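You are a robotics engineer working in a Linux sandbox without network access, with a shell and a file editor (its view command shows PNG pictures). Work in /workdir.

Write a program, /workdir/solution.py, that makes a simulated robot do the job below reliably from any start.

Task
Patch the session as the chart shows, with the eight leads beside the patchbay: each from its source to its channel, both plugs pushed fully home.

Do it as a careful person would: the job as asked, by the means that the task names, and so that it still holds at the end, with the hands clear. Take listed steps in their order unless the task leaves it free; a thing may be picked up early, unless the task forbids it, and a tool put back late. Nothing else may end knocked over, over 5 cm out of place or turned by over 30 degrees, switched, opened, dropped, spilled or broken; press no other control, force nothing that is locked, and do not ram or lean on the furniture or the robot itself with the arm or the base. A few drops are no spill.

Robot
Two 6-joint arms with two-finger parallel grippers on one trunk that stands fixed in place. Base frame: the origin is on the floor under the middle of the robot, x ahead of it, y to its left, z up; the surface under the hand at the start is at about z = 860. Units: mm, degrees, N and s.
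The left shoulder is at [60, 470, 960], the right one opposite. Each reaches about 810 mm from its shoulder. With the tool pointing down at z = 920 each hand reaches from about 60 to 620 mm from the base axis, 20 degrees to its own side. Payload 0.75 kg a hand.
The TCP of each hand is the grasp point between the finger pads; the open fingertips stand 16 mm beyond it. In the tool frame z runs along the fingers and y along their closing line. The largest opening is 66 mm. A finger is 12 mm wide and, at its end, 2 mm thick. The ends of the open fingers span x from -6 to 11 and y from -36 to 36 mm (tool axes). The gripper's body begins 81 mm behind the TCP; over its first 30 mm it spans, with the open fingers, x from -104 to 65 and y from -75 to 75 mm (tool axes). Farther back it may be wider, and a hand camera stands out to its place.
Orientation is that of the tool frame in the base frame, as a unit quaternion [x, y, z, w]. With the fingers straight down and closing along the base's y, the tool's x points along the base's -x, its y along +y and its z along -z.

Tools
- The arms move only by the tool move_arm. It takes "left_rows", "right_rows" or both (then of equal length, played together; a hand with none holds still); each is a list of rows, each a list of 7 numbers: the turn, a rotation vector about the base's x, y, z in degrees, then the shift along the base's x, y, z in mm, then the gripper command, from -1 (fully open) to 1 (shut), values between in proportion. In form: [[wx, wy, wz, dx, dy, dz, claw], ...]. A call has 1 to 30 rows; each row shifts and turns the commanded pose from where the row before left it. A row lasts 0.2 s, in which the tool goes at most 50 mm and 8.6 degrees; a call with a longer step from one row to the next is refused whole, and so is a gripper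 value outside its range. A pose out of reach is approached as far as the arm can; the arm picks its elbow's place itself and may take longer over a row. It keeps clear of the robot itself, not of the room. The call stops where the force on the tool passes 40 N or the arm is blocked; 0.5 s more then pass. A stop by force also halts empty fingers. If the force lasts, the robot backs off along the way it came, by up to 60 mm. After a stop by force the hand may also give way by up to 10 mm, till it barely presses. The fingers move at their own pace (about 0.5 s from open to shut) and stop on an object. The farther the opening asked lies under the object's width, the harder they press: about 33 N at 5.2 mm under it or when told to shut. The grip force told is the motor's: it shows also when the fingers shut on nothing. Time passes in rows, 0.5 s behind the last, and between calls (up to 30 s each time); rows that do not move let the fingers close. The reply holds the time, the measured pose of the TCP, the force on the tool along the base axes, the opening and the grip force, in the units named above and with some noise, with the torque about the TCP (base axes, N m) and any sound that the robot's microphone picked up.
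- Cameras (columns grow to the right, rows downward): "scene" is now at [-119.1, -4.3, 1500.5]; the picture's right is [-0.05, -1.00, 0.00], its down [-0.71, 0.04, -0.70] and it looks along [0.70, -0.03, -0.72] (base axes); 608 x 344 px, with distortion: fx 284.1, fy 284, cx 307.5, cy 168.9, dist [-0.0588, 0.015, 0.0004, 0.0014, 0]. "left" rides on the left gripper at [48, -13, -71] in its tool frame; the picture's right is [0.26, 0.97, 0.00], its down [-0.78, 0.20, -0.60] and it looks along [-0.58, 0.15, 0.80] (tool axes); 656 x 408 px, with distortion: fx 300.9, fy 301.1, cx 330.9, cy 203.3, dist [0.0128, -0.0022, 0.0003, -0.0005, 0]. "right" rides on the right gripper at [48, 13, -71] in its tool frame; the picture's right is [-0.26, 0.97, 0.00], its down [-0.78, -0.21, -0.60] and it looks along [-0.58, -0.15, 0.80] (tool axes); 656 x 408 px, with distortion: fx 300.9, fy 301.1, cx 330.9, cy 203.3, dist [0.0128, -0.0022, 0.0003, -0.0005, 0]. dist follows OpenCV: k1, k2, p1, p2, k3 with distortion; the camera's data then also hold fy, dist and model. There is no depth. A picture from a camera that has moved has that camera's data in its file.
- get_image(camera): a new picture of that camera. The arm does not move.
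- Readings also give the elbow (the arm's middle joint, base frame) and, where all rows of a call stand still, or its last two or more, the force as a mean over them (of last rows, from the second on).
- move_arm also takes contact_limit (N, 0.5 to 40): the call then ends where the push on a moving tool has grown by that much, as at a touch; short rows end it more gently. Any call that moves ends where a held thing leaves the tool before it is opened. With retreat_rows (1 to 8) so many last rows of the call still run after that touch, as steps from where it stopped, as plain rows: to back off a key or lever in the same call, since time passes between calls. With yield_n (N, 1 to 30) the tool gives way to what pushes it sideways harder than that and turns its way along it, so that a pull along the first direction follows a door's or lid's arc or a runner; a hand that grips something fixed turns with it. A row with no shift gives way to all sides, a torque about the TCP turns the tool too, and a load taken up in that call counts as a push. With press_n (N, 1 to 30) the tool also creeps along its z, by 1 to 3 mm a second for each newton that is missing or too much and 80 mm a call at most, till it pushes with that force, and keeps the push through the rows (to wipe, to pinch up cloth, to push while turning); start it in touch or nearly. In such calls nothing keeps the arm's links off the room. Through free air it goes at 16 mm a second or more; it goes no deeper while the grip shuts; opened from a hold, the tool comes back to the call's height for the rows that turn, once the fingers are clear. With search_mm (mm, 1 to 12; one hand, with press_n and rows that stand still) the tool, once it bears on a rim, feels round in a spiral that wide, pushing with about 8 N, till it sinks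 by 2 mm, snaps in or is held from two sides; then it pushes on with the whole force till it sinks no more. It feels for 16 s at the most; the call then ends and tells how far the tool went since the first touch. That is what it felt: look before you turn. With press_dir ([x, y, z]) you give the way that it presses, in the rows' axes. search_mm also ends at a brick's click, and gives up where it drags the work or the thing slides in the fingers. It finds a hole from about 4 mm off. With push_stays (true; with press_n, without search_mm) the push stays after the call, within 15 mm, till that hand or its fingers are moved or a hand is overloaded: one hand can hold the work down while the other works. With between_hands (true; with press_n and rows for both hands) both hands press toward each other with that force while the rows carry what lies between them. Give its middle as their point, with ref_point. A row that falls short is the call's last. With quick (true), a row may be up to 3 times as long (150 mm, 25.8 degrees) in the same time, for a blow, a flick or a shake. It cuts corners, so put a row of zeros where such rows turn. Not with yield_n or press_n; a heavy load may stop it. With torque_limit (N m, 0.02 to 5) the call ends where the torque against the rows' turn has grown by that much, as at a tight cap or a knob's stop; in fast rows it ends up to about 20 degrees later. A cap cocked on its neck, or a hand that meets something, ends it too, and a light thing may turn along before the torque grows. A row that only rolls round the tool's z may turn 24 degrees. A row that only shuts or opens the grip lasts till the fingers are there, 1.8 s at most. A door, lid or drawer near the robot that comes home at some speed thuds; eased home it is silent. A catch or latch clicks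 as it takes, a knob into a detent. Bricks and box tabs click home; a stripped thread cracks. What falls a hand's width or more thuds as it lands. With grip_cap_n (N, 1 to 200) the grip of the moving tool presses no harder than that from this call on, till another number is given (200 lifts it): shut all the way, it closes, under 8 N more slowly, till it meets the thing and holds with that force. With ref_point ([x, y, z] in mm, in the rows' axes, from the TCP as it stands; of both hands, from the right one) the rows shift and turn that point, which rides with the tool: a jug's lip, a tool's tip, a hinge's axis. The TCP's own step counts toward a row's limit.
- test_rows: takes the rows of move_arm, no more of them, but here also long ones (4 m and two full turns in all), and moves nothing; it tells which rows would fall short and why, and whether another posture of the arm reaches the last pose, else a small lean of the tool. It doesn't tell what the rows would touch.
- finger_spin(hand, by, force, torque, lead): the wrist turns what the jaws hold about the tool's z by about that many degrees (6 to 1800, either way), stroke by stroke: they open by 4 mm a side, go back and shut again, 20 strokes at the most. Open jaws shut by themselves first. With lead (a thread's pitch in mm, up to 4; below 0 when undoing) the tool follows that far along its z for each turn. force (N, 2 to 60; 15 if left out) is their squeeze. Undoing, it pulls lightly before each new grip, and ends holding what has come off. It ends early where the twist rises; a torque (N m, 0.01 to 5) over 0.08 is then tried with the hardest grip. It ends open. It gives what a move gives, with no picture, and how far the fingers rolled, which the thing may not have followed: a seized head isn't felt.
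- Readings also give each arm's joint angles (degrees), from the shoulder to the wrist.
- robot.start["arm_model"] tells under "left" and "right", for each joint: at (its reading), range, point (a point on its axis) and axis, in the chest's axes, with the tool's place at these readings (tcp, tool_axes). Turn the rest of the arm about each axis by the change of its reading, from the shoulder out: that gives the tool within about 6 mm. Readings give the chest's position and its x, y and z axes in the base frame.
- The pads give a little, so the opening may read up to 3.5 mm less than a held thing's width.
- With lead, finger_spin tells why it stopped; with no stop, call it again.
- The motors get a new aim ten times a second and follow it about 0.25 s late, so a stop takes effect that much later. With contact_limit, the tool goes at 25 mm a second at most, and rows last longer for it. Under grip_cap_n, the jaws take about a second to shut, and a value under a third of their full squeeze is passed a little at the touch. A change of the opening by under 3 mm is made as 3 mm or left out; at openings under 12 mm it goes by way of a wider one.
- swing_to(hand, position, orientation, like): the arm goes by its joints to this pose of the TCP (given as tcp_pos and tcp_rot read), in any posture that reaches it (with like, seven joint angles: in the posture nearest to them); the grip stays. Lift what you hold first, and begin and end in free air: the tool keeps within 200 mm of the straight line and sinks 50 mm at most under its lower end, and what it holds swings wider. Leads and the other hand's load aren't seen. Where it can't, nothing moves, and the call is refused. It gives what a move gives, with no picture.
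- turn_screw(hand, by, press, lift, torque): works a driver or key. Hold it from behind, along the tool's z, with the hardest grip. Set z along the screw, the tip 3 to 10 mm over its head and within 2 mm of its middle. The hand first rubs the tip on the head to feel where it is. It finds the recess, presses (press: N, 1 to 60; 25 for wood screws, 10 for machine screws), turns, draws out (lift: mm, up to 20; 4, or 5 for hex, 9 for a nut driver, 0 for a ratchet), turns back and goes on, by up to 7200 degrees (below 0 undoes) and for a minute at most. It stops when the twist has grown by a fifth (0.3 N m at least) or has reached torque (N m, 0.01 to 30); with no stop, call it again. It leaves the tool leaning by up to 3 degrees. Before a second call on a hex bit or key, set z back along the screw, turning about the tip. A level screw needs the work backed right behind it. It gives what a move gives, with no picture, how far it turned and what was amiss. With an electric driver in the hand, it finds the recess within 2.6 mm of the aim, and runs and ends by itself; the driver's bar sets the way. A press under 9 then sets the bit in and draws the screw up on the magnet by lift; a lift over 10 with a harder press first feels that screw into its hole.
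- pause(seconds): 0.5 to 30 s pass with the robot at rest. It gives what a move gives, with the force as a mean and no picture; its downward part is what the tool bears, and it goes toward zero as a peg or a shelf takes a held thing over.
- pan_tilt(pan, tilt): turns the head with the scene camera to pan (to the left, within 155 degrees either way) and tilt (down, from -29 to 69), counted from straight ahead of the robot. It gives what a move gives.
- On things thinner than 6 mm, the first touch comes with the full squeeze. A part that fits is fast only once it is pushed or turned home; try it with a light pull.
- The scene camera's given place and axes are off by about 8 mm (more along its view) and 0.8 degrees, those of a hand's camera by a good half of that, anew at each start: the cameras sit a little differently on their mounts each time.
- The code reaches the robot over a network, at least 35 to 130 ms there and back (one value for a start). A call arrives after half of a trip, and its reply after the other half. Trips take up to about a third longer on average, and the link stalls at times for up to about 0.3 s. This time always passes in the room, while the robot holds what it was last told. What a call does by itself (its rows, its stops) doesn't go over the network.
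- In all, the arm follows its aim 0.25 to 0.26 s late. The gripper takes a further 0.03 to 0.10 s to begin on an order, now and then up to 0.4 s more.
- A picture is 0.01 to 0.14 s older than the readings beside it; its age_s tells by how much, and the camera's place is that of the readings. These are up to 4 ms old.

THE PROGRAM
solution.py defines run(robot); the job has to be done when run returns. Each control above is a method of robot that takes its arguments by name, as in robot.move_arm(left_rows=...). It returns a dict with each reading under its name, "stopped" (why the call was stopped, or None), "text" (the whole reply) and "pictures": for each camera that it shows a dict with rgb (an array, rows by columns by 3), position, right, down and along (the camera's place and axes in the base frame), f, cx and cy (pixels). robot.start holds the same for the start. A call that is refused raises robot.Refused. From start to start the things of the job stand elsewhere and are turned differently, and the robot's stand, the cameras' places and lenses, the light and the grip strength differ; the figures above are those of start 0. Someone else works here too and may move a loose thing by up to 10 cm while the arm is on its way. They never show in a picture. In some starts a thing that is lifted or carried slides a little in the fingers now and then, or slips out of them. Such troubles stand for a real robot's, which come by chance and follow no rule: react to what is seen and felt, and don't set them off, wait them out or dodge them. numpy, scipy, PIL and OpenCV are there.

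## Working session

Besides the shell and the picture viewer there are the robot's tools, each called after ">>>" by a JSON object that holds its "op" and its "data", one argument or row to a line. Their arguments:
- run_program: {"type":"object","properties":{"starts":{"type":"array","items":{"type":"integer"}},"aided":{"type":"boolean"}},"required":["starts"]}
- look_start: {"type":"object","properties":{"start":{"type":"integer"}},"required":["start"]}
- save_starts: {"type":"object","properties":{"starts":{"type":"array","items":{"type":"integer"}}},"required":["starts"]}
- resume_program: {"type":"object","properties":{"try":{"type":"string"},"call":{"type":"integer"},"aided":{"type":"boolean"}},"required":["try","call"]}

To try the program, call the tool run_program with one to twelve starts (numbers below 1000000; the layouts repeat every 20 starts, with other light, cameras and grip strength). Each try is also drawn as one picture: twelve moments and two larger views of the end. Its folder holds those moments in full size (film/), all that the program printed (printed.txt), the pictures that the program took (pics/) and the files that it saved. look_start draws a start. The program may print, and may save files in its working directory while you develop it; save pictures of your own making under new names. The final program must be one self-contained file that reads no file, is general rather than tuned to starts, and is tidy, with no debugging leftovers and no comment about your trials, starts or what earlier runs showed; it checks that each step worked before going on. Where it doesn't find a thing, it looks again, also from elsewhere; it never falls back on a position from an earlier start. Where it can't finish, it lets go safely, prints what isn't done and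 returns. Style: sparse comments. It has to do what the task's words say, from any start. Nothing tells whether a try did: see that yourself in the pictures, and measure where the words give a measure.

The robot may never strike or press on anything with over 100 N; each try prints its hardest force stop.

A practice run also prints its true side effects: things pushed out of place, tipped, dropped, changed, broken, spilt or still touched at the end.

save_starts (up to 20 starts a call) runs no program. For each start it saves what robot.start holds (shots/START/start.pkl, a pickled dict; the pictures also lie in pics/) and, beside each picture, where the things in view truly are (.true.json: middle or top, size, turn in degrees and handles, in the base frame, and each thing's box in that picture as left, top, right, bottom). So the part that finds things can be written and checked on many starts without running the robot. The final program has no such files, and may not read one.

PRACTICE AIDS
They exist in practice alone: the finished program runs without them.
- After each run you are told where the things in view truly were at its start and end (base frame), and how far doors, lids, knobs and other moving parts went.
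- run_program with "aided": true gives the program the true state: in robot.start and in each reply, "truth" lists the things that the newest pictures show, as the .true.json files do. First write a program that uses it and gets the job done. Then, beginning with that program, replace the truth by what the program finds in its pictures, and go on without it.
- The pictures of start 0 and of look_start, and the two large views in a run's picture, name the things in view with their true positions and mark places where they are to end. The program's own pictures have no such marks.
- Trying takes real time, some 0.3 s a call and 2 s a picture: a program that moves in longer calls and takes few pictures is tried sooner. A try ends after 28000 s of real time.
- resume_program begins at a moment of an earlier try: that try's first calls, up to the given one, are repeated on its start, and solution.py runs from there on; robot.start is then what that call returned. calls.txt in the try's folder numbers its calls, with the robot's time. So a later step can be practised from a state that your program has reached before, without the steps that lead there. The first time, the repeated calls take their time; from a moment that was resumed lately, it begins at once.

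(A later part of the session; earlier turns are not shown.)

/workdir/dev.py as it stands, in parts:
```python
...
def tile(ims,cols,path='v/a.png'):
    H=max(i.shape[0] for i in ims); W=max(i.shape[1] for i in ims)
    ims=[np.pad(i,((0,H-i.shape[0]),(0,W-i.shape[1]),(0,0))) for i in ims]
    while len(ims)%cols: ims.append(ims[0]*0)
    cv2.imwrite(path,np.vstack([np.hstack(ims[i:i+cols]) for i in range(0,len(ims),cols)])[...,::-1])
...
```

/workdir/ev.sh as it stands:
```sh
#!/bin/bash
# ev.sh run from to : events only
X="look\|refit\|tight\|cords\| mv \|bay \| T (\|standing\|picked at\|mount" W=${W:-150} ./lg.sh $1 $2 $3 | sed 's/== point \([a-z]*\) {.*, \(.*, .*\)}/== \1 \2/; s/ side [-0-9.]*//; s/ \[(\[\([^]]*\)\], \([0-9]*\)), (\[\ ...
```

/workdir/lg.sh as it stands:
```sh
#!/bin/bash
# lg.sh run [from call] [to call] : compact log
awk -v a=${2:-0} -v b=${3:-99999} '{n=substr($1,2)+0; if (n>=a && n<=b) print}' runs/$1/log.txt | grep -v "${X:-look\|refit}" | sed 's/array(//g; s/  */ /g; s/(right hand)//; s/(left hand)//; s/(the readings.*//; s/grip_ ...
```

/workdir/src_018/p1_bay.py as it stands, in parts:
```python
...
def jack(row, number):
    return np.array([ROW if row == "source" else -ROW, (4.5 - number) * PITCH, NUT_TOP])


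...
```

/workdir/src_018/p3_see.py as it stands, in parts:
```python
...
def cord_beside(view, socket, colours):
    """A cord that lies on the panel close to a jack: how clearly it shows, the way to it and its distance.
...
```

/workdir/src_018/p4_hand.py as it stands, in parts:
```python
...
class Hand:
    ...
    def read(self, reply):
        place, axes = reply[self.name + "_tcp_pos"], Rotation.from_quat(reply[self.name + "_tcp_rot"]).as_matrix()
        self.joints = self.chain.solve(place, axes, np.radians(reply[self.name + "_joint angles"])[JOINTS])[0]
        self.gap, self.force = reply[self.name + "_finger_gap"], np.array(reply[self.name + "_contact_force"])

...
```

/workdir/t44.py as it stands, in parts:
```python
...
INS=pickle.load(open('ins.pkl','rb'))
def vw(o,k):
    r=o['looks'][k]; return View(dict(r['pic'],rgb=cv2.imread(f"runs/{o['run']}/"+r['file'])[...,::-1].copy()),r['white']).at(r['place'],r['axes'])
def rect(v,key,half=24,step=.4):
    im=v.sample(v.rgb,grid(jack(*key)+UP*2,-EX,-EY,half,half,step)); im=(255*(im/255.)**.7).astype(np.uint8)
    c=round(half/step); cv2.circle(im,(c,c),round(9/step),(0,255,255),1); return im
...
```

View /workdir/v/a.png

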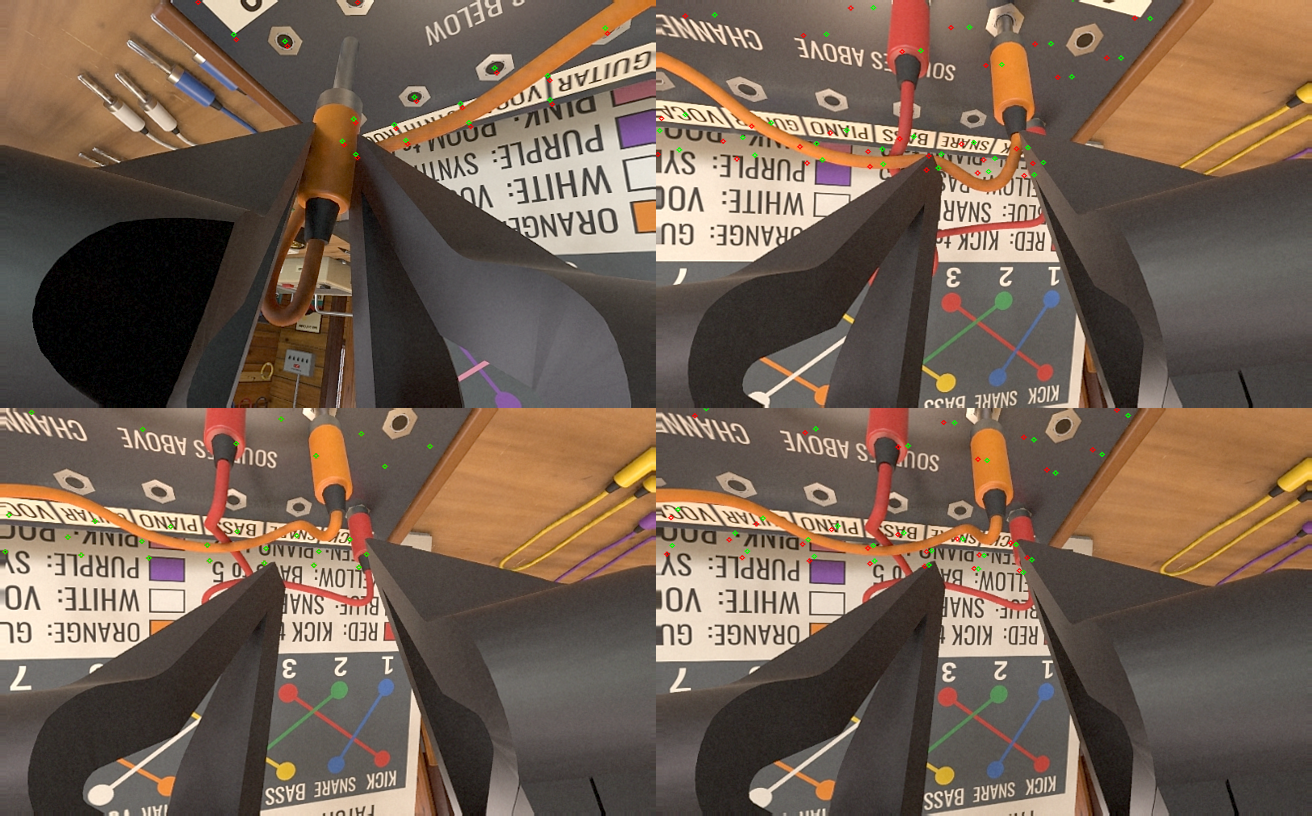

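```bash
cd /workdir && cat > t47.py <<'E'
import re,glob,collections,numpy as np
out=collections.defaultdict(list)
for f in sorted(glob.glob('runs/01[78]_*/log.txt')):
    L=open(f).read().split('\n'); prev=None
    for i,l in enumerate(L):
        m=re.search(r'look [lr] \[(.*?)\] marks \((\d+), (\d+)\) reach (\S+) moved \[(.*?)\]',l)
        if m:
            nxt=' '.join(L[i+1:i+3]); z=float(m.group(1).split()[2]); reach=float(m.group(4)); mv=np.linalg.norm([float(x) for x in m.group(5).split()])
            kind='hover' if 'standing' in nxt and z>65 and 'pushed' not in nxt else 'held' if 'now wound' in nxt else None
            q=re.search(r' q (\S+)',nxt)
            if kind: out[kind].append((int(m.group(2)),int(m.group(3)),int(reach),round(float(mv)),q and float(q.group(1))))
for k,v in out.items():
    a=np.array([x[:4] for x in v]); print(k,len(v),'found pct',np.percentile(a[:,0],[5,25,50,90]),'reach',np.percentile(a[:,2],[10,50,90]),'moved',np.percentile(a[:,3],[50,90,99]))
    print('  ',sorted(x for x in v if x[0]<8 or x[0]<.45*x[1]))
E
python3 t47.py; grep -h "^\[[0-9]* [0-9]*\] bay" runs/018_*/log.txt | wc -l; cat sub.py
```

```text
held 154 found pct [ 5.  10.  15.  24.7] reach [11. 13. 16.] moved [2.   4.   7.47]
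   [(3, 0, 12, 3, 0.47), (3, 1, 12, 2, 0.56), (3, 3, 13, 2, 0.5), (3, 40, 16, 11, 0.47), (4, 16, 16, 2, 0.59), (5, 1, 12, 3, 0.44), (5, 5, 13, 2, 0.54), (5, 5, 16, 7, 0.49), (5, 8, 12, 1, 0.46), (5, 9, 12, 5, 0.53), (6, 0, 13, 2, 0.65), (6, 4, 13, 3, 0.51), (6, 11, 13, 3, 0.53), (6, 22, 16, 2, 0.49), (6, 23, 16, 2, 0.49), (7, 4, 13, 1, 0.33), (7, 4, 13, 1, 0.53), (7, 4, 13, 3, 0.49), (7, 6, 12, 2, 0.54), (7, 6, 12, 2, 0.57), (7, 22, 16, 1, 0.54), (9, 27, 16, 5, 0.55), (9, 29, 16, 1, 0.55), (9, 29, 16, 6, 0.51), (10, 30, 16, 4, 0.61), (12, 29, 11, 4, 0.53)]
hover 115 found pct [ 4.  10.  17.  25.6] reach [10. 12. 16.] moved [2.   5.6  8.86]
   [(3, 18, 16, 8, 0.03), (3, 19, 16, 3, 0.14), (3, 20, 16, 2, 0.12), (3, 20, 16, 2, 0.16), (3, 20, 16, 2, 0.2), (4, 8, 12, 1, 0.51), (4, 17, 16, 7, 0.26), (4, 18, 16, 3, 0.13), (5, 13, 16, 10, 0.34), (5, 21, 16, 6, 0.21), (6, 5, 11, 3, 0.43), (6, 8, 16, 9, 0.17), (6, 9, 12, 2, 0.26), (6, 14, 12, 4, 0.45), (6, 19, 16, 6, 0.29), (7, 12, 12, 5, 0.44), (7, 13, 14, 2, 0.45), (7, 16, 11, 2, 0.28), (12, 30, 16, 2, 0.35)]
96
def sub(p,*pairs):
    s=open(p).read()
    for a,b in pairs:
        assert s.count(a)==1,(p,a,s.count(a)); s=s.replace(a,b)
    open(p,'w').write(s)
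def method(p,name,new,indent='    '):
    import re
    s=open(p).read(); m=re.search(r'^'+indent+r'def '+name+r'\(.*?(?=^\n*(?:'+indent+r'def |def |class |[A-Z#])|\Z)',s,re.S|re.M); assert m,name
    open(p,'w').write(s[:m.start()]+new.strip('\n')+'\n'+s[m.end():])
```

```bash
cd /workdir && cat t43.py t44.py; W=175 ./lg.sh 018_start46 336 500 | grep -v "tight\| mv " | cut -c1-170 | head -90
```

```text
exec(open('t35.py').read().split("if __name__")[0])
import os
out=[]
for run in sorted(d[5:] for d in glob.glob('runs/01[4678]_*')):
    if not os.path.exists(f'runs/{run}/recs.pkl'): continue
    R={int(r['file'][3:7]):r for r in recs(run) if r['kind']=='look'}; H={int(r['file'][3:7]):r for r in recs(run) if r['kind']=='held'}
    L=open(f'runs/{run}/log.txt').read().split('\n')
    for i,l in enumerate(L):
        if 'now wound' in l:
            n=int(l[1:].split()[0]); ns=[n]; key=None
            for m in L[i+1:]:
                if 'now wound' in m or '== point' in m or 'TROUBLE' in m: break
                if "] T (" in m:
                    k=re.findall(r"\('(\w+)', (\d)\)",m)[0]; key=(k[0],int(k[1])); j=int(m[1:].split()[0])
                    if j in R: ns.append(j)
            if not key or n not in H or key not in goals_of(H[n]['colour']): continue
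            res=None
            for m in L[i+1:]:
                if 'standing' in m: last=m
                if 'pushed' in m and str(key) in last:
                    if 'True' in m: res=True; break
                    res=False
                if 'TROUBLE' in m and res is False: break
            out.append(dict(run=run,n=n,key=key,colour=H[n]['colour'],held=H[n]['plug'],ok=res,looks=[{k:v for k,v in R[j].items() if k not in('view','truth')} for j in ns]))
pickle.dump(out,open('ins.pkl','wb')); print(len(out),sum(o['ok'] is False for o in out))
exec(open('dev.py').read())
INS=pickle.load(open('ins.pkl','rb'))
def vw(o,k):
    r=o['looks'][k]; return View(dict(r['pic'],rgb=cv2.imread(f"runs/{o['run']}/"+r['file'])[...,::-1].copy()),r['white']).at(r['place'],r['axes'])
def rect(v,key,half=24,step=.4):
    im=v.sample(v.rgb,grid(jack(*key)+UP*2,-EX,-EY,half,half,step)); im=(255*(im/255.)**.7).astype(np.uint8)
    c=round(half/step); cv2.circle(im,(c,c),round(9/step),(0,255,255),1); return im
if __name__=='__main__':
    ims=[]
    for i,o in enumerate(INS):
        v=vw(o,0); cols=set(o['looks'][0]['seated'].values())
        if not cols: continue
        im=rect(v,o['key']); c=cord_beside(v,jack(*o['key']),cols)
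        cv2.putText(im,f"{i} {c[0]:.1f} {c[2]:.0f}",(2,12),0,.42,{True:(0,255,0),False:(255,60,60),None:(255,255,0)}[o['ok']],1); ims.append(im)
    tile(ims,13); print(len(ims))
[336 381] held [ 5. 0.5 10.8] angle 79.84 side 0.72 q 0.5 tip [-20. 401.1 28. ] [([29, 395, 29], 91), ([16, 335, -42], 90)]
[336 381] == point yellow {s1: re0, c3: re0, s5: or0, c7: or0}
[336 381] route [((S, 3), (S, 3)), ((C, 5), (C, 5))]
[336 381] pivot 2.82 20.61 30 [-30.6 168.4 -33.5] 20.0
[345 393] held [3.8 0.5 9.8] angle 25.04 side 0.2 q 0.62 tip [-31. 186.2 10.2] [([-20, 202, 44], 24), ([-94, 264, -191], 3)]
[345 393] route [((S, 3), (S, 3)), ((C, 5), (C, 5))]
[353 404] held [ 3.3 0.6 10.8] angle 25.99 side -0.2 q 0.44 tip [32.4 57.1 17.1] [([39, 52, 55], 1), ([-129, 58, -92], 23)]
[353 404] now wound 0.0
[355 405] T (S, 3) tip [-2.5 -1.7 15.7] lean [ 0.6 -0.6] ([385.0, -25.0, 963.0], 3)
[355 405] cords [(0.02, 60, 1.0), (0.02, -130, 2.0)]
[357 407] T (S, 3) tip [-1.8 1.9 5.4] lean [-0.2 -0.5] ([386.0, -22.0, 953.0], 2)
[359 408] T (S, 3) tip [0.9 0.3 2.4] lean [-0.3 0.3] ([389.0, -24.0, 950.0], 2)
[361 410] T (S, 3) tip [ 0.7 -3.1 -2.7] lean [ 0. -0.8] ([388.0, -26.0, 945.0], 1)
[363 411] T (S, 3) tip [-0.5 -0.9 2.5] lean [-0.2 -0. ] ([387.0, -24.0, 950.0], 1)
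[365 412] T (S, 3) tip [ 0.9 -1.3 -7.1] lean [ 0.2 -0.5] ([389.0, -24.0, 941.0], 1)
[368 416] standing yellow (S, 3) [0.2 0.7 2.9] [ 0.7 -1.4] q 0.35 ([389.0, -25.0, 919.0], 1)
[368 416] pushed [ 1.5 -1.1 0.8] 16 14 False 3.97
[370 418] standing yellow (S, 3) [ 1.1 -0.4 -1.4] [-1.3 0.6] q 0.3 ([389.0, -25.0, 916.0], 1)
[370 418] pushed [ 1.5 -1.3 -2.7] 23 22 True 0
[373 422] == point yellow {s1: re0, c3: re0, s5: or0, c7: or0, s3: ye0}
[381 435] standing yellow (S, 3) [ 0. -0.3 -0.7] [ 0.3 -0.1] q 0.39 ([389.0, -25.0, 916.0], 1)
[385 444] picked at [ 6. -1.3 8.7]
[390 451] TROUBLE a plug doesnt come out
[391 451] bay [362.5 -81.9 910. ] 2.0 0.77 0.76
[391 451] == point yellow {s1: re0, c3: re0, s5: or0, c7: or0, s3: ye0}
[399 466] standing yellow (S, 3) [-0.1 -0.5 3.6] [0.6 0.4] q 0.44 ([388.0, -24.0, 921.0], 1)
[404 476] picked at [ 5.3 -1.2 6.3]
[416 489] held [ 5.3 -0.1 8. ] angle 30.18 side -0.32 q 0.53 tip [ -9.9 401.3 10.4] [([2, 396, 47], 1), ([-7, 252, -41], 82)]
[416 489] == point yellow {s1: re0, c3: re0, s5: or0, c7: or0}
[416 489] route [((S, 3), (S, 3)), ((C, 5), (C, 5))]
[422 495] held [5.3 0.1 8.3] angle 31.5 side 0.06 q 0.51 tip [36.1 55.1 32. ] [([42, 52, 71], 2), ([-5, 235, -29], 61)]
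[422 495] now wound 0.0
[424 497] T (S, 3) tip [0.9 0.9 0.6] lean [-0.2 0.7] ([387.0, -23.0, 948.0], 2)
[424 497] cords [(0.0, 0, 10.5), (0.02, 120, 12.0)]
[426 498] T (S, 3) tip [ 0.8 0.2 -9.8] lean [0. 0.2] ([386.0, -23.0, 938.0], 1)
[429 501] standing yellow (S, 3) [ 0.9 0. -1.3] [-1.2 0. ] q 0.41 ([386.0, -23.0, 916.0], 0)
[429 501] pushed [ 0.6 0.7 -5.2] 16 14 True 0
[432 505] == point yellow {s1: re0, c3: re0, s5: or0, c7: or0, s3: ye0}
[434 508] plugs yellow [([-10., 225., -24.]), 82, -28, 0.6)]
[434 508] grasp 4.33 10.95 30 [40. 22.1]
[436 510] plugs yellow [([ -9., 226., -26.]), 83, -25, 0.64)]
[436 510] grasp 4.77 23.13 30 [55. 9.8]
[439 515] picked at [4.7 0.3 9.2]
[442 517] held [7.6 0.2 5.5] angle 51.93 side 3.07 q 0.6 tip [ 0.2 263.4 12.3] [([35, 54, 8], 1), ([1, 228, 30], 60)]
[442 517] == point yellow {s1: re0, c3: re0, s5: or0, c7: or0, s3: ye0}
[442 517] route [((S, 3), (S, 3)), ((C, 5), (C, 5))]
[442 517] pivot 1.58 19.65 30 [ -2.7 168.7 -33.8] 20.0
[454 533] held [8.4 0.5 5.5] angle 24.18 side 3.01 q 0.6 tip [ -3.1 184.5 8.9] [([35, 54, 8], 0), ([9, 199, 44], 23)]
[454 533] route [((S, 3), (S, 3)), ((C, 5), (C, 5))]
[454 533] wound -166.78 102.06 130.93 swing 20.0
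[471 549] held [8.3 0.5 5.6] angle 24.75 side 2.47 q 0.46 tip [-26.8 -17.5 22.5] [([35, 53, 8], 0), ([-23, -21, 62], 3)]
[471 549] now wound 104.79
[473 550] T (C, 5) tip [-1.4 -0.6 3.9] lean [1.8 2.2] ([327.0, -104.0, 951.0], 3)
[473 550] cords [(0.9, -170, 12.0), (0.98, -160, 10.5)]
[475 553] T (C, 5) tip [ 0.6 -0.3 10.7] lean [1.8 1.2] ([329.0, -103.0, 958.0], 3)
[475 553] cords [(0.97, -160, 11.5)]
[477 555] T (C, 5) tip [ 0.8 -1.8 9.2] lean [2.1 1.2] ([329.0, -104.0, 956.0], 3)
[479 556] T (C, 5) tip [-0.3 0.7 2.4] lean [1.9 2. ] ([328.0, -102.0, 950.0], 3)
[481 557] T (C, 5) tip [ 0.7 -0.9 -9. ] lean [ 3.8 -1.1] ([329.0, -102.0, 937.0], 3)
[484 560] standing yellow (C, 5) [ 0.2 -0.1 2.4] [-0. 0.2] q 0.45 ([330.0, -102.0, 919.0], 0)
[484 560] pushed [0.4 1.3 2.7] 16 15 False 3.48
[486 562] standing yellow (C, 5) [0. 0.1 1.7] [-0.2 -0.2] q 0.47 ([330.0, -102.0, 918.0], 0)
[486 562] pushed [0.4 1.5 1.7] 23 27 False 2.79
[492 570] TROUBLE a plug doesnt come out
[493 570] bay [361.4 -81.3 910. ] 2.0 0.75 0.74
[493 570] == point yellow {s1: re0, c3: re0, s5: or0, c7: or0, s3: ye0, c5: ye3}
[495 573] standing yellow (C, 5) [-0.5 0.1 8.9] [ 0.7 -0.8] q 0.38 ([330.0, -102.0, 925.0], 1)
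[498 576] closed at [-0.1 -1.5 4.2] gap 6.3
[500 578] standing yellow (C, 5) [-0.3 0.2 3.5] [ 0.2 -0.6] q 0.44 ([330.0, -102.0, 919.0], 0)
[500 578] pushed [ 0. -2.2 7.3] 16 17 False 4.61
```

```bash
cd /workdir && ./ev.sh 018_start43 428 920 | grep -v "route" | cut -c1-140 | head -120
```

```text
[428 501] held [ 4.1 -0.3 13.6] angle 80.61 q 0.56 tip [ -10. -390.5 26. ] T 16, -329, -42 90 | 30, -385, 26 90
[428 501] == green s6: wh0, c4: wh0
[428 501] pivot 2.26 19.95 30 [ -0.8 -168.4 -33.5] 20.0
[437 512] held [ 2.1 -0.2 13.5] angle 32.44 q 0.62 tip [ -0.7 -182. 14. ] T -67, -269, -41 79 | 0, -203, 46 30
[444 522] held [ 2. -0.1 13.8] angle 32.86 q 0.59 tip [ -26.6 -134.5 27. ] T -93, -227, -40 50 | -27, -132, 65 2
[444 522] now wound 0.0
[454 532] == green c4: wh0, c8: gr14
[476 555] held [5.6 0.1 9.2] angle 26.47 q 0.55 tip [ -11.3 -400.7 7.8] T -42, -299, -41 83 | -7, -398, 44 0
[476 555] == green s6: wh0, c4: wh0
[481 560] held [ 5.1 0. 10.4] angle 28.35 q 0.61 tip [ -30.4 -136.4 21.5] T -104, -184, -149 1 | -29, -132, 59 0
[481 560] now wound 0.0
[491 569] == green c4: wh0, c8: gr12
[513 592] held [ 3.2 -0. 9.5] angle 30.73 q 0.59 tip [ -13.1 -401.1 7.4] T -17, -303, -43 90 | -7, -398, 44 2
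[513 592] == green s6: wh0, c4: wh0
[518 597] held [ 3.1 -0. 9.8] angle 31.68 q 0.58 tip [ -28.8 -133.8 23.4] T -122, -189, -146 12 | -28, -130, 60 1
[518 597] now wound 0.0
[528 606] == green c4: wh0, c8: gr12
[550 629] held [ 4.3 -0. 10.1] angle 31.14 q 0.57 tip [ -11.7 -400.9 7.8] T -32, -327, -43 90 | -6, -398, 45 2
[550 629] == green s6: wh0, c4: wh0
[555 634] held [ 4.1 -0.1 10.5] angle 31.9 q 0.58 tip [ -27.8 -133.8 22.8] T -102, -181, -146 3 | -27, -130, 60 2
[555 634] now wound 0.0
[565 643] == green c4: wh0, c8: gr12
[587 666] held [ 5.8 0. 10.3] angle 29.51 q 0.54 tip [ -10.8 -401.5 7.3] T -53, -323, -43 90 | -5, -398, 43 2
[587 666] == green s6: wh0, c4: wh0
[592 671] held [ 5.3 -0. 11.2] angle 30.79 q 0.58 tip [ -30.8 -132.8 21.3] T -103, -186, -148 4 | -30, -129, 58 0
[592 671] now wound 0.0
[602 680] == green c4: wh0, c8: gr13
[624 704] held [ 6.5 -0.2 10.1] angle 32.11 q 0.54 tip [ -13.8 -399.2 6.5] T -12, -307, -43 90 | -7, -396, 44 2
[624 704] == green s6: wh0, c4: wh0
[629 709] held [ 6.5 -0. 10.1] angle 31.94 q 0.54 tip [ -27.3 -133.3 24.8] T -65, -297, -43 90 | -26, -131, 62 2
[629 709] now wound 0.0
[639 718] == green c4: wh0, c8: gr13
[641 720] plugs green [([ -66., -285., -43.]), -117, 0, 0.57)]
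[641 720] grasp 6.88 16.0 30 [81. 9.]
[643 722] plugs green [([ -66., -285., -43.]), -116, 0, 0.6)]
[643 722] grasp 6.88 16.0 30 [81. 9.]
[649 729] held [ 2.1 -0.4 13.4] angle 76.34 q 0.53 tip [ -84.2 -322.2 22.3] T -66, -288, 29 90 | -30, -130, 20 1
[649 729] == green c4: wh0, c8: gr13
[649 729] pivot 2.65 19.43 30 [-63.4 -56.7 -33.5] 20.0
[663 744] held [ 3.7 -0.1 9.7] angle 39.09 q 0.61 tip [-68.9 -61.1 19.5] T -92, -58, 48 38 | -30, -129, 20 1
[663 744] pivot 0.94 18.36 30 [-64.1 -57.9 -34.3] 14.0
[669 752] held [ 2.9 -0.2 10.8] angle 28.88 q 0.61 tip [-74.9 -58.6 14. ] T -92, -55, 47 27 | -30, -129, 20 1
[669 752] wound -231.5 -126.29 -43.06 swing -30.0
[681 764] held [ 3.1 -0.1 10.5] angle 28.5 q 0.48 tip [-25.1 -20.5 26.3] T -27, -18, 63 3 | -29, -129, 20 1
[681 764] now wound -125.31
[691 774] == green c8: gr13, c5: gr12
[702 789] TROUBLE a plug doesnt come out
[703 789] == green c8: gr13, c5: gr13
[711 802] wound -71.13 -80.14 -0.42 swing 30.0
[714 805] tug [-0.4 -4.1 -3.3]
[715 806] tug [-1.7 -8.3 -5. ]
[716 807] TROUBLE a cord is caught
[726 818] == green c4: wh0, c8: gr13
[736 832] plugs orange [([ 41., 302., -43.]), -177, 0, 0.5), ([ 40., 337., -43.]), -178, 0, 0.47)]
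[738 838] plugs yellow [([-15., 379., -43.]), -175, 0, 0.59), ([-18., 415., -43.]), -175, 0, 0.54)]
[738 838] plugs purple [([ 39., 462., -43.]), -175, 0, 0.6), ([ 36., 498., -43.]), -175, 0, 0.57)]
[747 854] plugs pink [([ 5., -463., -43.]), -150, 0, 0.61), ([ -12., -429., -43.]), -147, 0, 0.6)]
[770 881] held [ 4.5 -0. 9. ] angle 32.38 q 0.58 tip [ -16.5 -400.5 6.9] T -39, -392, -36 102 | -8, -398, 45 4
[770 881] == green s6: wh0, c4: wh0
[774 885] held [ 4.4 -0. 9.4] angle 32.6 q 0.55 tip [ -27.5 -133.5 22.4] T -68, -181, -8 141 | -27, -132, 61 2
[774 885] now wound 0.0
[784 894] == green c4: wh0, c8: gr12
[790 900] plugs green [([ -66., -184., -40.]), 179, 15, 0.55)]
[790 900] grasp 23.79 4.38 22 [108. 38.4]
[792 903] plugs green [([ -72., -183., -42.]), 174, 6, 0.55)]
[792 903] grasp 22.73 4.51 22 [108. 23.]
[794 908] TROUBLE the arm was stopped
[796 909] == green c4: wh0, c8: gr12
[818 934] held [ 6. -0. 8.] angle 31.16 q 0.54 tip [ -12.1 -400.7 8. ] T -59, -352, -41 90 | -7, -398, 47 1
[818 934] == green s6: wh0, c4: wh0
[823 939] held [ 5.8 -0.1 8.3] angle 31.63 q 0.59 tip [ -29.1 -134.7 23.2] T -71, -222, -42 90 | -27, -131, 61 1
[823 939] now wound 0.0
[833 948] == green c4: wh0, c8: gr12
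[837 952] plugs green [([ -65., -213., -43.]), -125, 0, 0.47)]
[837 952] grasp 7.16 9.29 30 [90. 0.]
[839 954] plugs green [([ -65., -213., -43.]), -125, 0, 0.56)]
[839 954] grasp 7.33 9.12 30 [90. 0.]
[845 960] held [ 2.9 -0.2 10.3] angle 93.29 q 0.55 tip [ -90.3 -252.3 32.9] T -68, -220, 33 93 | -28, -130, 20 0
[845 960] == green c4: wh0, c8: gr12
[845 960] pivot 2.03 16.1 30 [-63.4 -55.8 -33.5] 20.0
[855 972] tug [ 4.5 -1.8 -3.3]
[856 973] tug [ 4.4 -4.9 5.8]
[857 974] TROUBLE a cord is caught
[860 977] == green c4: wh0, c8: gr12
[872 997] plugs yellow [([-47., 332., -43.]), -166, 0, 0.58), ([-55., 366., -43.]), -167, 0, 0.58)]
[872 997] plugs orange [([ 11., 300., -43.]), -169, 0, 0.6), ([ 17., 265., -43.]), -169, 0, 0.51)]
[874 1002] plugs purple [([-11., 425., -43.]), -167, 0, 0.58), ([-19., 460., -43.]), -167, 0, 0.56)]
[883 1018] plugs pink [([ 78., -463., -43.]), -139, 0, 0.55)]
[905 1045] held [ 5.1 -0.1 11.1] angle 31.3 q 0.63 tip [ -12. -401.9 6.2] T -43, -343, -179 26 | -7, -401, 42 1
[905 1045] == green s6: wh0, c4: wh0
[911 1052] grasp 6.88 14.69 30 [81. 9.]
[914 1055] plugs orange [([ 10., 301., -43.]), -169, 0, 0.6), ([ 17., 267., -43.]), -168, 0, 0.51)]
[914 1055] grasp 6.88 14.31 30 [81. 9.]
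[919 1062] held [ 3.5 0.6 11.4] angle 80.4 q 0.51 tip [-30.9 293.1 26.2] T 1, 294, 28 90 | 1, 243, -43 90
[919 1062] == orange s6: wh0, c4: wh0
[919 1062] pivot 3.62 9.81 20 [ 0.1 168.2 -23. ] 20.0
```

```bash
cd /workdir && cat > t48.py <<'E'
import re,glob,collections,numpy as np
for f in sorted(glob.glob('runs/01[78]_*/log.txt')):
    L=open(f).read().split('\n'); g=[]; w=[]; piv=None
    for i,l in enumerate(L):
        if 'picked at' in l:
            m=re.search(r'gap (\S+) (\S+)',L[i-1]); g.append(f"{float(m.group(1))+.066*float(m.group(2)):.1f}"); F=m.group(2)
        if ' pivot ' in l: piv=re.search(r'\[([^\]]*)\] \S+$',l).group(1).split()
        if '== point' in l: piv=None
        m=re.search(r'\] wound (\S+)',l)
        if m and piv: w.append((round(float(piv[0])),round(float(m.group(1)))))
    print(f[5:16],F,' '.join(g)); print('     ',w)
E
python3 t48.py
```

```text
017_start21 32.8 14.4 1.7 1.7 1.7 1.7 1.7 14.4 14.0 14.0 14.4 15.8 14.0 14.0
      [(-30, -142), (-29, -141), (-28, -159)]
017_start22 32.2 14.0 14.6 14.4 16.3 14.2 14.0 14.0 14.2 14.0 14.0 14.0 14.0 13.9 14.2 14.0 14.0 14.8 14.0 14.0 14.0 14.8 14.4 14.0 13.9
      [(-27, 179), (-63, 209), (-64, 164), (-30, -158), (0, -168), (-30, -179), (-64, -144)]
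017_start28 33.3 14.0 14.0 14.6 14.6 14.6 14.0 14.6 14.4 14.0 14.6 1.6 14.6 13.9 14.0 15.2 14.2 14.0 14.0 14.0 14.8 14.0 14.6 14.0 14.0 14.6 14.6 14.0 13.9 14.0 14.0
      [(-30, 179), (-30, 180), (-30, 177), (-64, 138), (0, -168), (-30, -180), (-1, 167)]
017_start33 32.9 14.0 14.1 14.0 14.6 14.0 15.2 14.0 14.0 14.8 13.8 14.7 14.3 14.0 14.2 14.0 14.7 14.3 14.1 14.5 14.0 14.0 14.2 14.0 15.8 14.0 14.6 14.0
      [(-30, -179), (-1, -169), (-63, 176), (-30, -179), (0, 192), (-30, 158), (-64, -131)]
018_start43 33.1 14.3 14.1 14.5 14.1 14.1 14.3 14.3 14.1 13.9 14.1 14.1 14.1 14.1 14.0 14.1 14.5 15.4 15.2 14.7 14.5 14.1 14.1 14.0 14.5 14.1 14.3 14.1 14.5 14.1
      [(0, 189), (-64, 208), (-63, -147), (-64, -232), (-63, 137), (-31, 142), (0, -166)]
018_start46 33.6 13.9 14.2 13.9 13.9 13.9 13.9 13.9 14.2 15.7 15.7 14.8 13.9 13.9 14.8 14.5 13.9 1.7 13.9 14.2 14.8 14.2 13.9 14.2 13.9 14.2 1.7 14.8 14.2 13.9 14.2
      [(-27, -137), (-30, -174), (-3, -167), (-31, -153), (-1, -197), (-64, -107), (-64, -105)]
018_start49 33.2 14.4 14.0 14.0 14.8 14.0 14.4 14.0 14.0 14.8 14.0 14.8 14.0 14.8 13.9 14.0 14.0 14.4 13.9 13.9 14.4 14.0 14.0 14.0 14.4 14.0 14.0 14.0 14.0 12.6 14.0
      [(-31, -137), (-64, 147), (-29, -156), (-30, -175), (1, 190), (-29, 157)]
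018_start55 33.0 14.0 14.6 14.0 14.3 10.3 10.6 10.3 8.4 10.6 10.0 9.6 10.0 10.3 9.0 14.0 14.0 14.6
      [(-30, -143), (-56, -149)]
```

```bash
cd /workdir && cat > t49.py <<'E'
exec(open('t44.py').read().split("if __name__")[0])
ims=[]
for i,o in enumerate(INS):
    if len(o['looks'])<2: continue
    v=vw(o,1); cols=set(o['looks'][0]['seated'].values())|{o['colour']}
    im=rect(v,o['key'],22,.4); c=cord_beside(v,jack(*o['key']),cols)
    cv2.putText(im,f"{i} {c[0]:.1f} {c[2]:.0f}",(2,12),0,.42,{True:(0,255,0),False:(255,60,60),None:(255,255,0)}[o['ok']],1); ims.append(im)
tile(ims,13); print(len(ims))
E
python3 t49.py
```

```text
105
```

View /workdir/v/a.png

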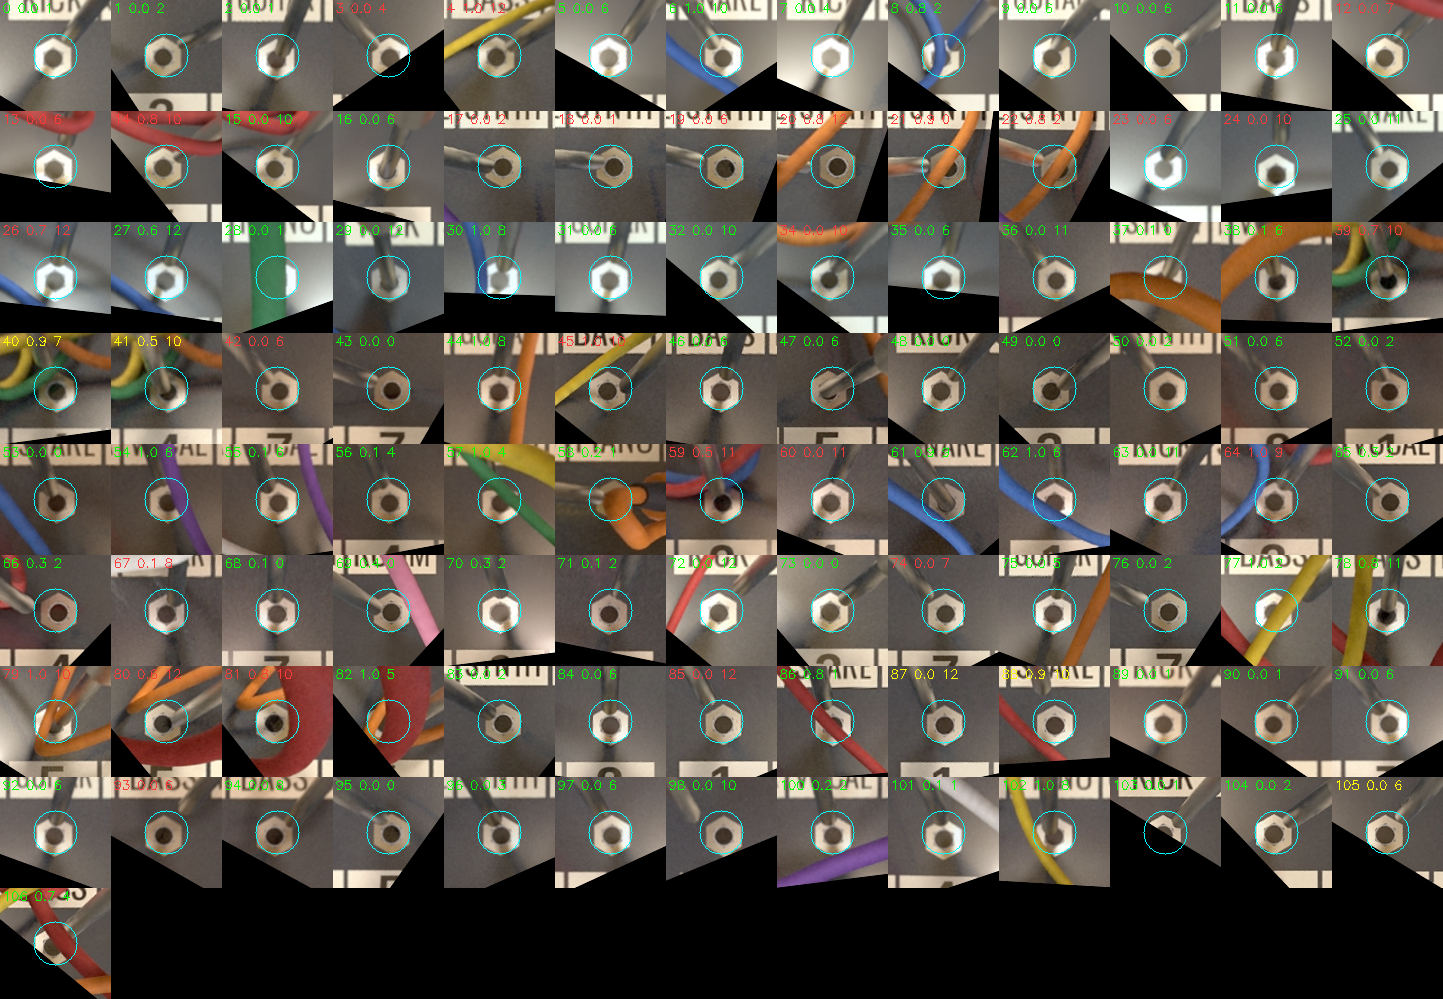

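```bash
cd /workdir && cat > t50.py <<'E'
import re,glob
tot={}
for f in sorted(glob.glob('runs/01[678]_*/log.txt')):
    L=open(f).read().split('\n'); cur=None; out=[]
    def flush():
        global cur
        if cur and cur['r']:
            ok=cur['r'][-1][2]; k=(cur['kind'],cur.get('first')); t=tot.setdefault(k,[0,0]); t[0]+=1; t[1]+=not ok
            if not ok: out.append(f"{cur['n']}:{cur['key']}:{cur['kind']}{'1' if cur.get('first') else ''}:w{cur.get('w')}:z{cur['r'][-1][0]}:F{max(r[1] for r in cur['r'])}")
        cur=None
    for l in L:
        n=l[1:].split()[0] if l else 0
        if 'now wound' in l: flush(); w=round(float(l.split()[-1])); cur=dict(n=n,kind='hand',w=w,first=w==0,r=[])
        if 'closed at' in l: flush(); cur=dict(n=n,kind='boot',r=[])
        if ' standing ' in l and ' q ' in l and cur:
            st=re.search(r"(\w+) \('(\w)\w+', (\d)\) (\[.*?\]) (\[.*?\]) q (\S+)( \(\[.*?(\d+\.\d)\], (\d+)\))?",l)
            if st: st=st.groups(); cur['key']=st[0][:3]+'-'+st[1]+st[2]; z=st[7]
        if 'pushed' in l and cur:
            m=re.search(r'\] (\d+) (-?\d+) (True|False)',l)
            if m: cur['r'].append((z and round(float(z)),int(m.group(2)),m.group(3)=='True'))
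        if '== point' in l: flush()
    print(f[5:16],' '.join(out))
print(tot)
E
python3 t50.py
```

```text
016_start10 
016_start13 
016_start2/ 
016_start5/ 
017_start21 
017_start22 
017_start28 
017_start33 
018_start43 168:blu-c1:boot:wNone:z919:F25 299:red-c3:hand:w93:z919:F26 939:ora-s5:hand1:w0:z919:F27
018_start46 268:ora-c7:boot:wNone:z929:F43 471:yel-c5:hand:w105:z918:F27 498:yel-c5:boot:wNone:z918:F30 548:yel-c5:boot:wNone:z918:F28 671:yel-c5:boot:wNone:z918:F34 1085:blu-c1:boot:wNone:z916:F2
018_start49 293:yel-s3:hand1:w0:z921:F27
018_start55 
{('boot', None): [25, 6], ('hand', True): [13, 2], ('hand', False): [9, 2]}
```

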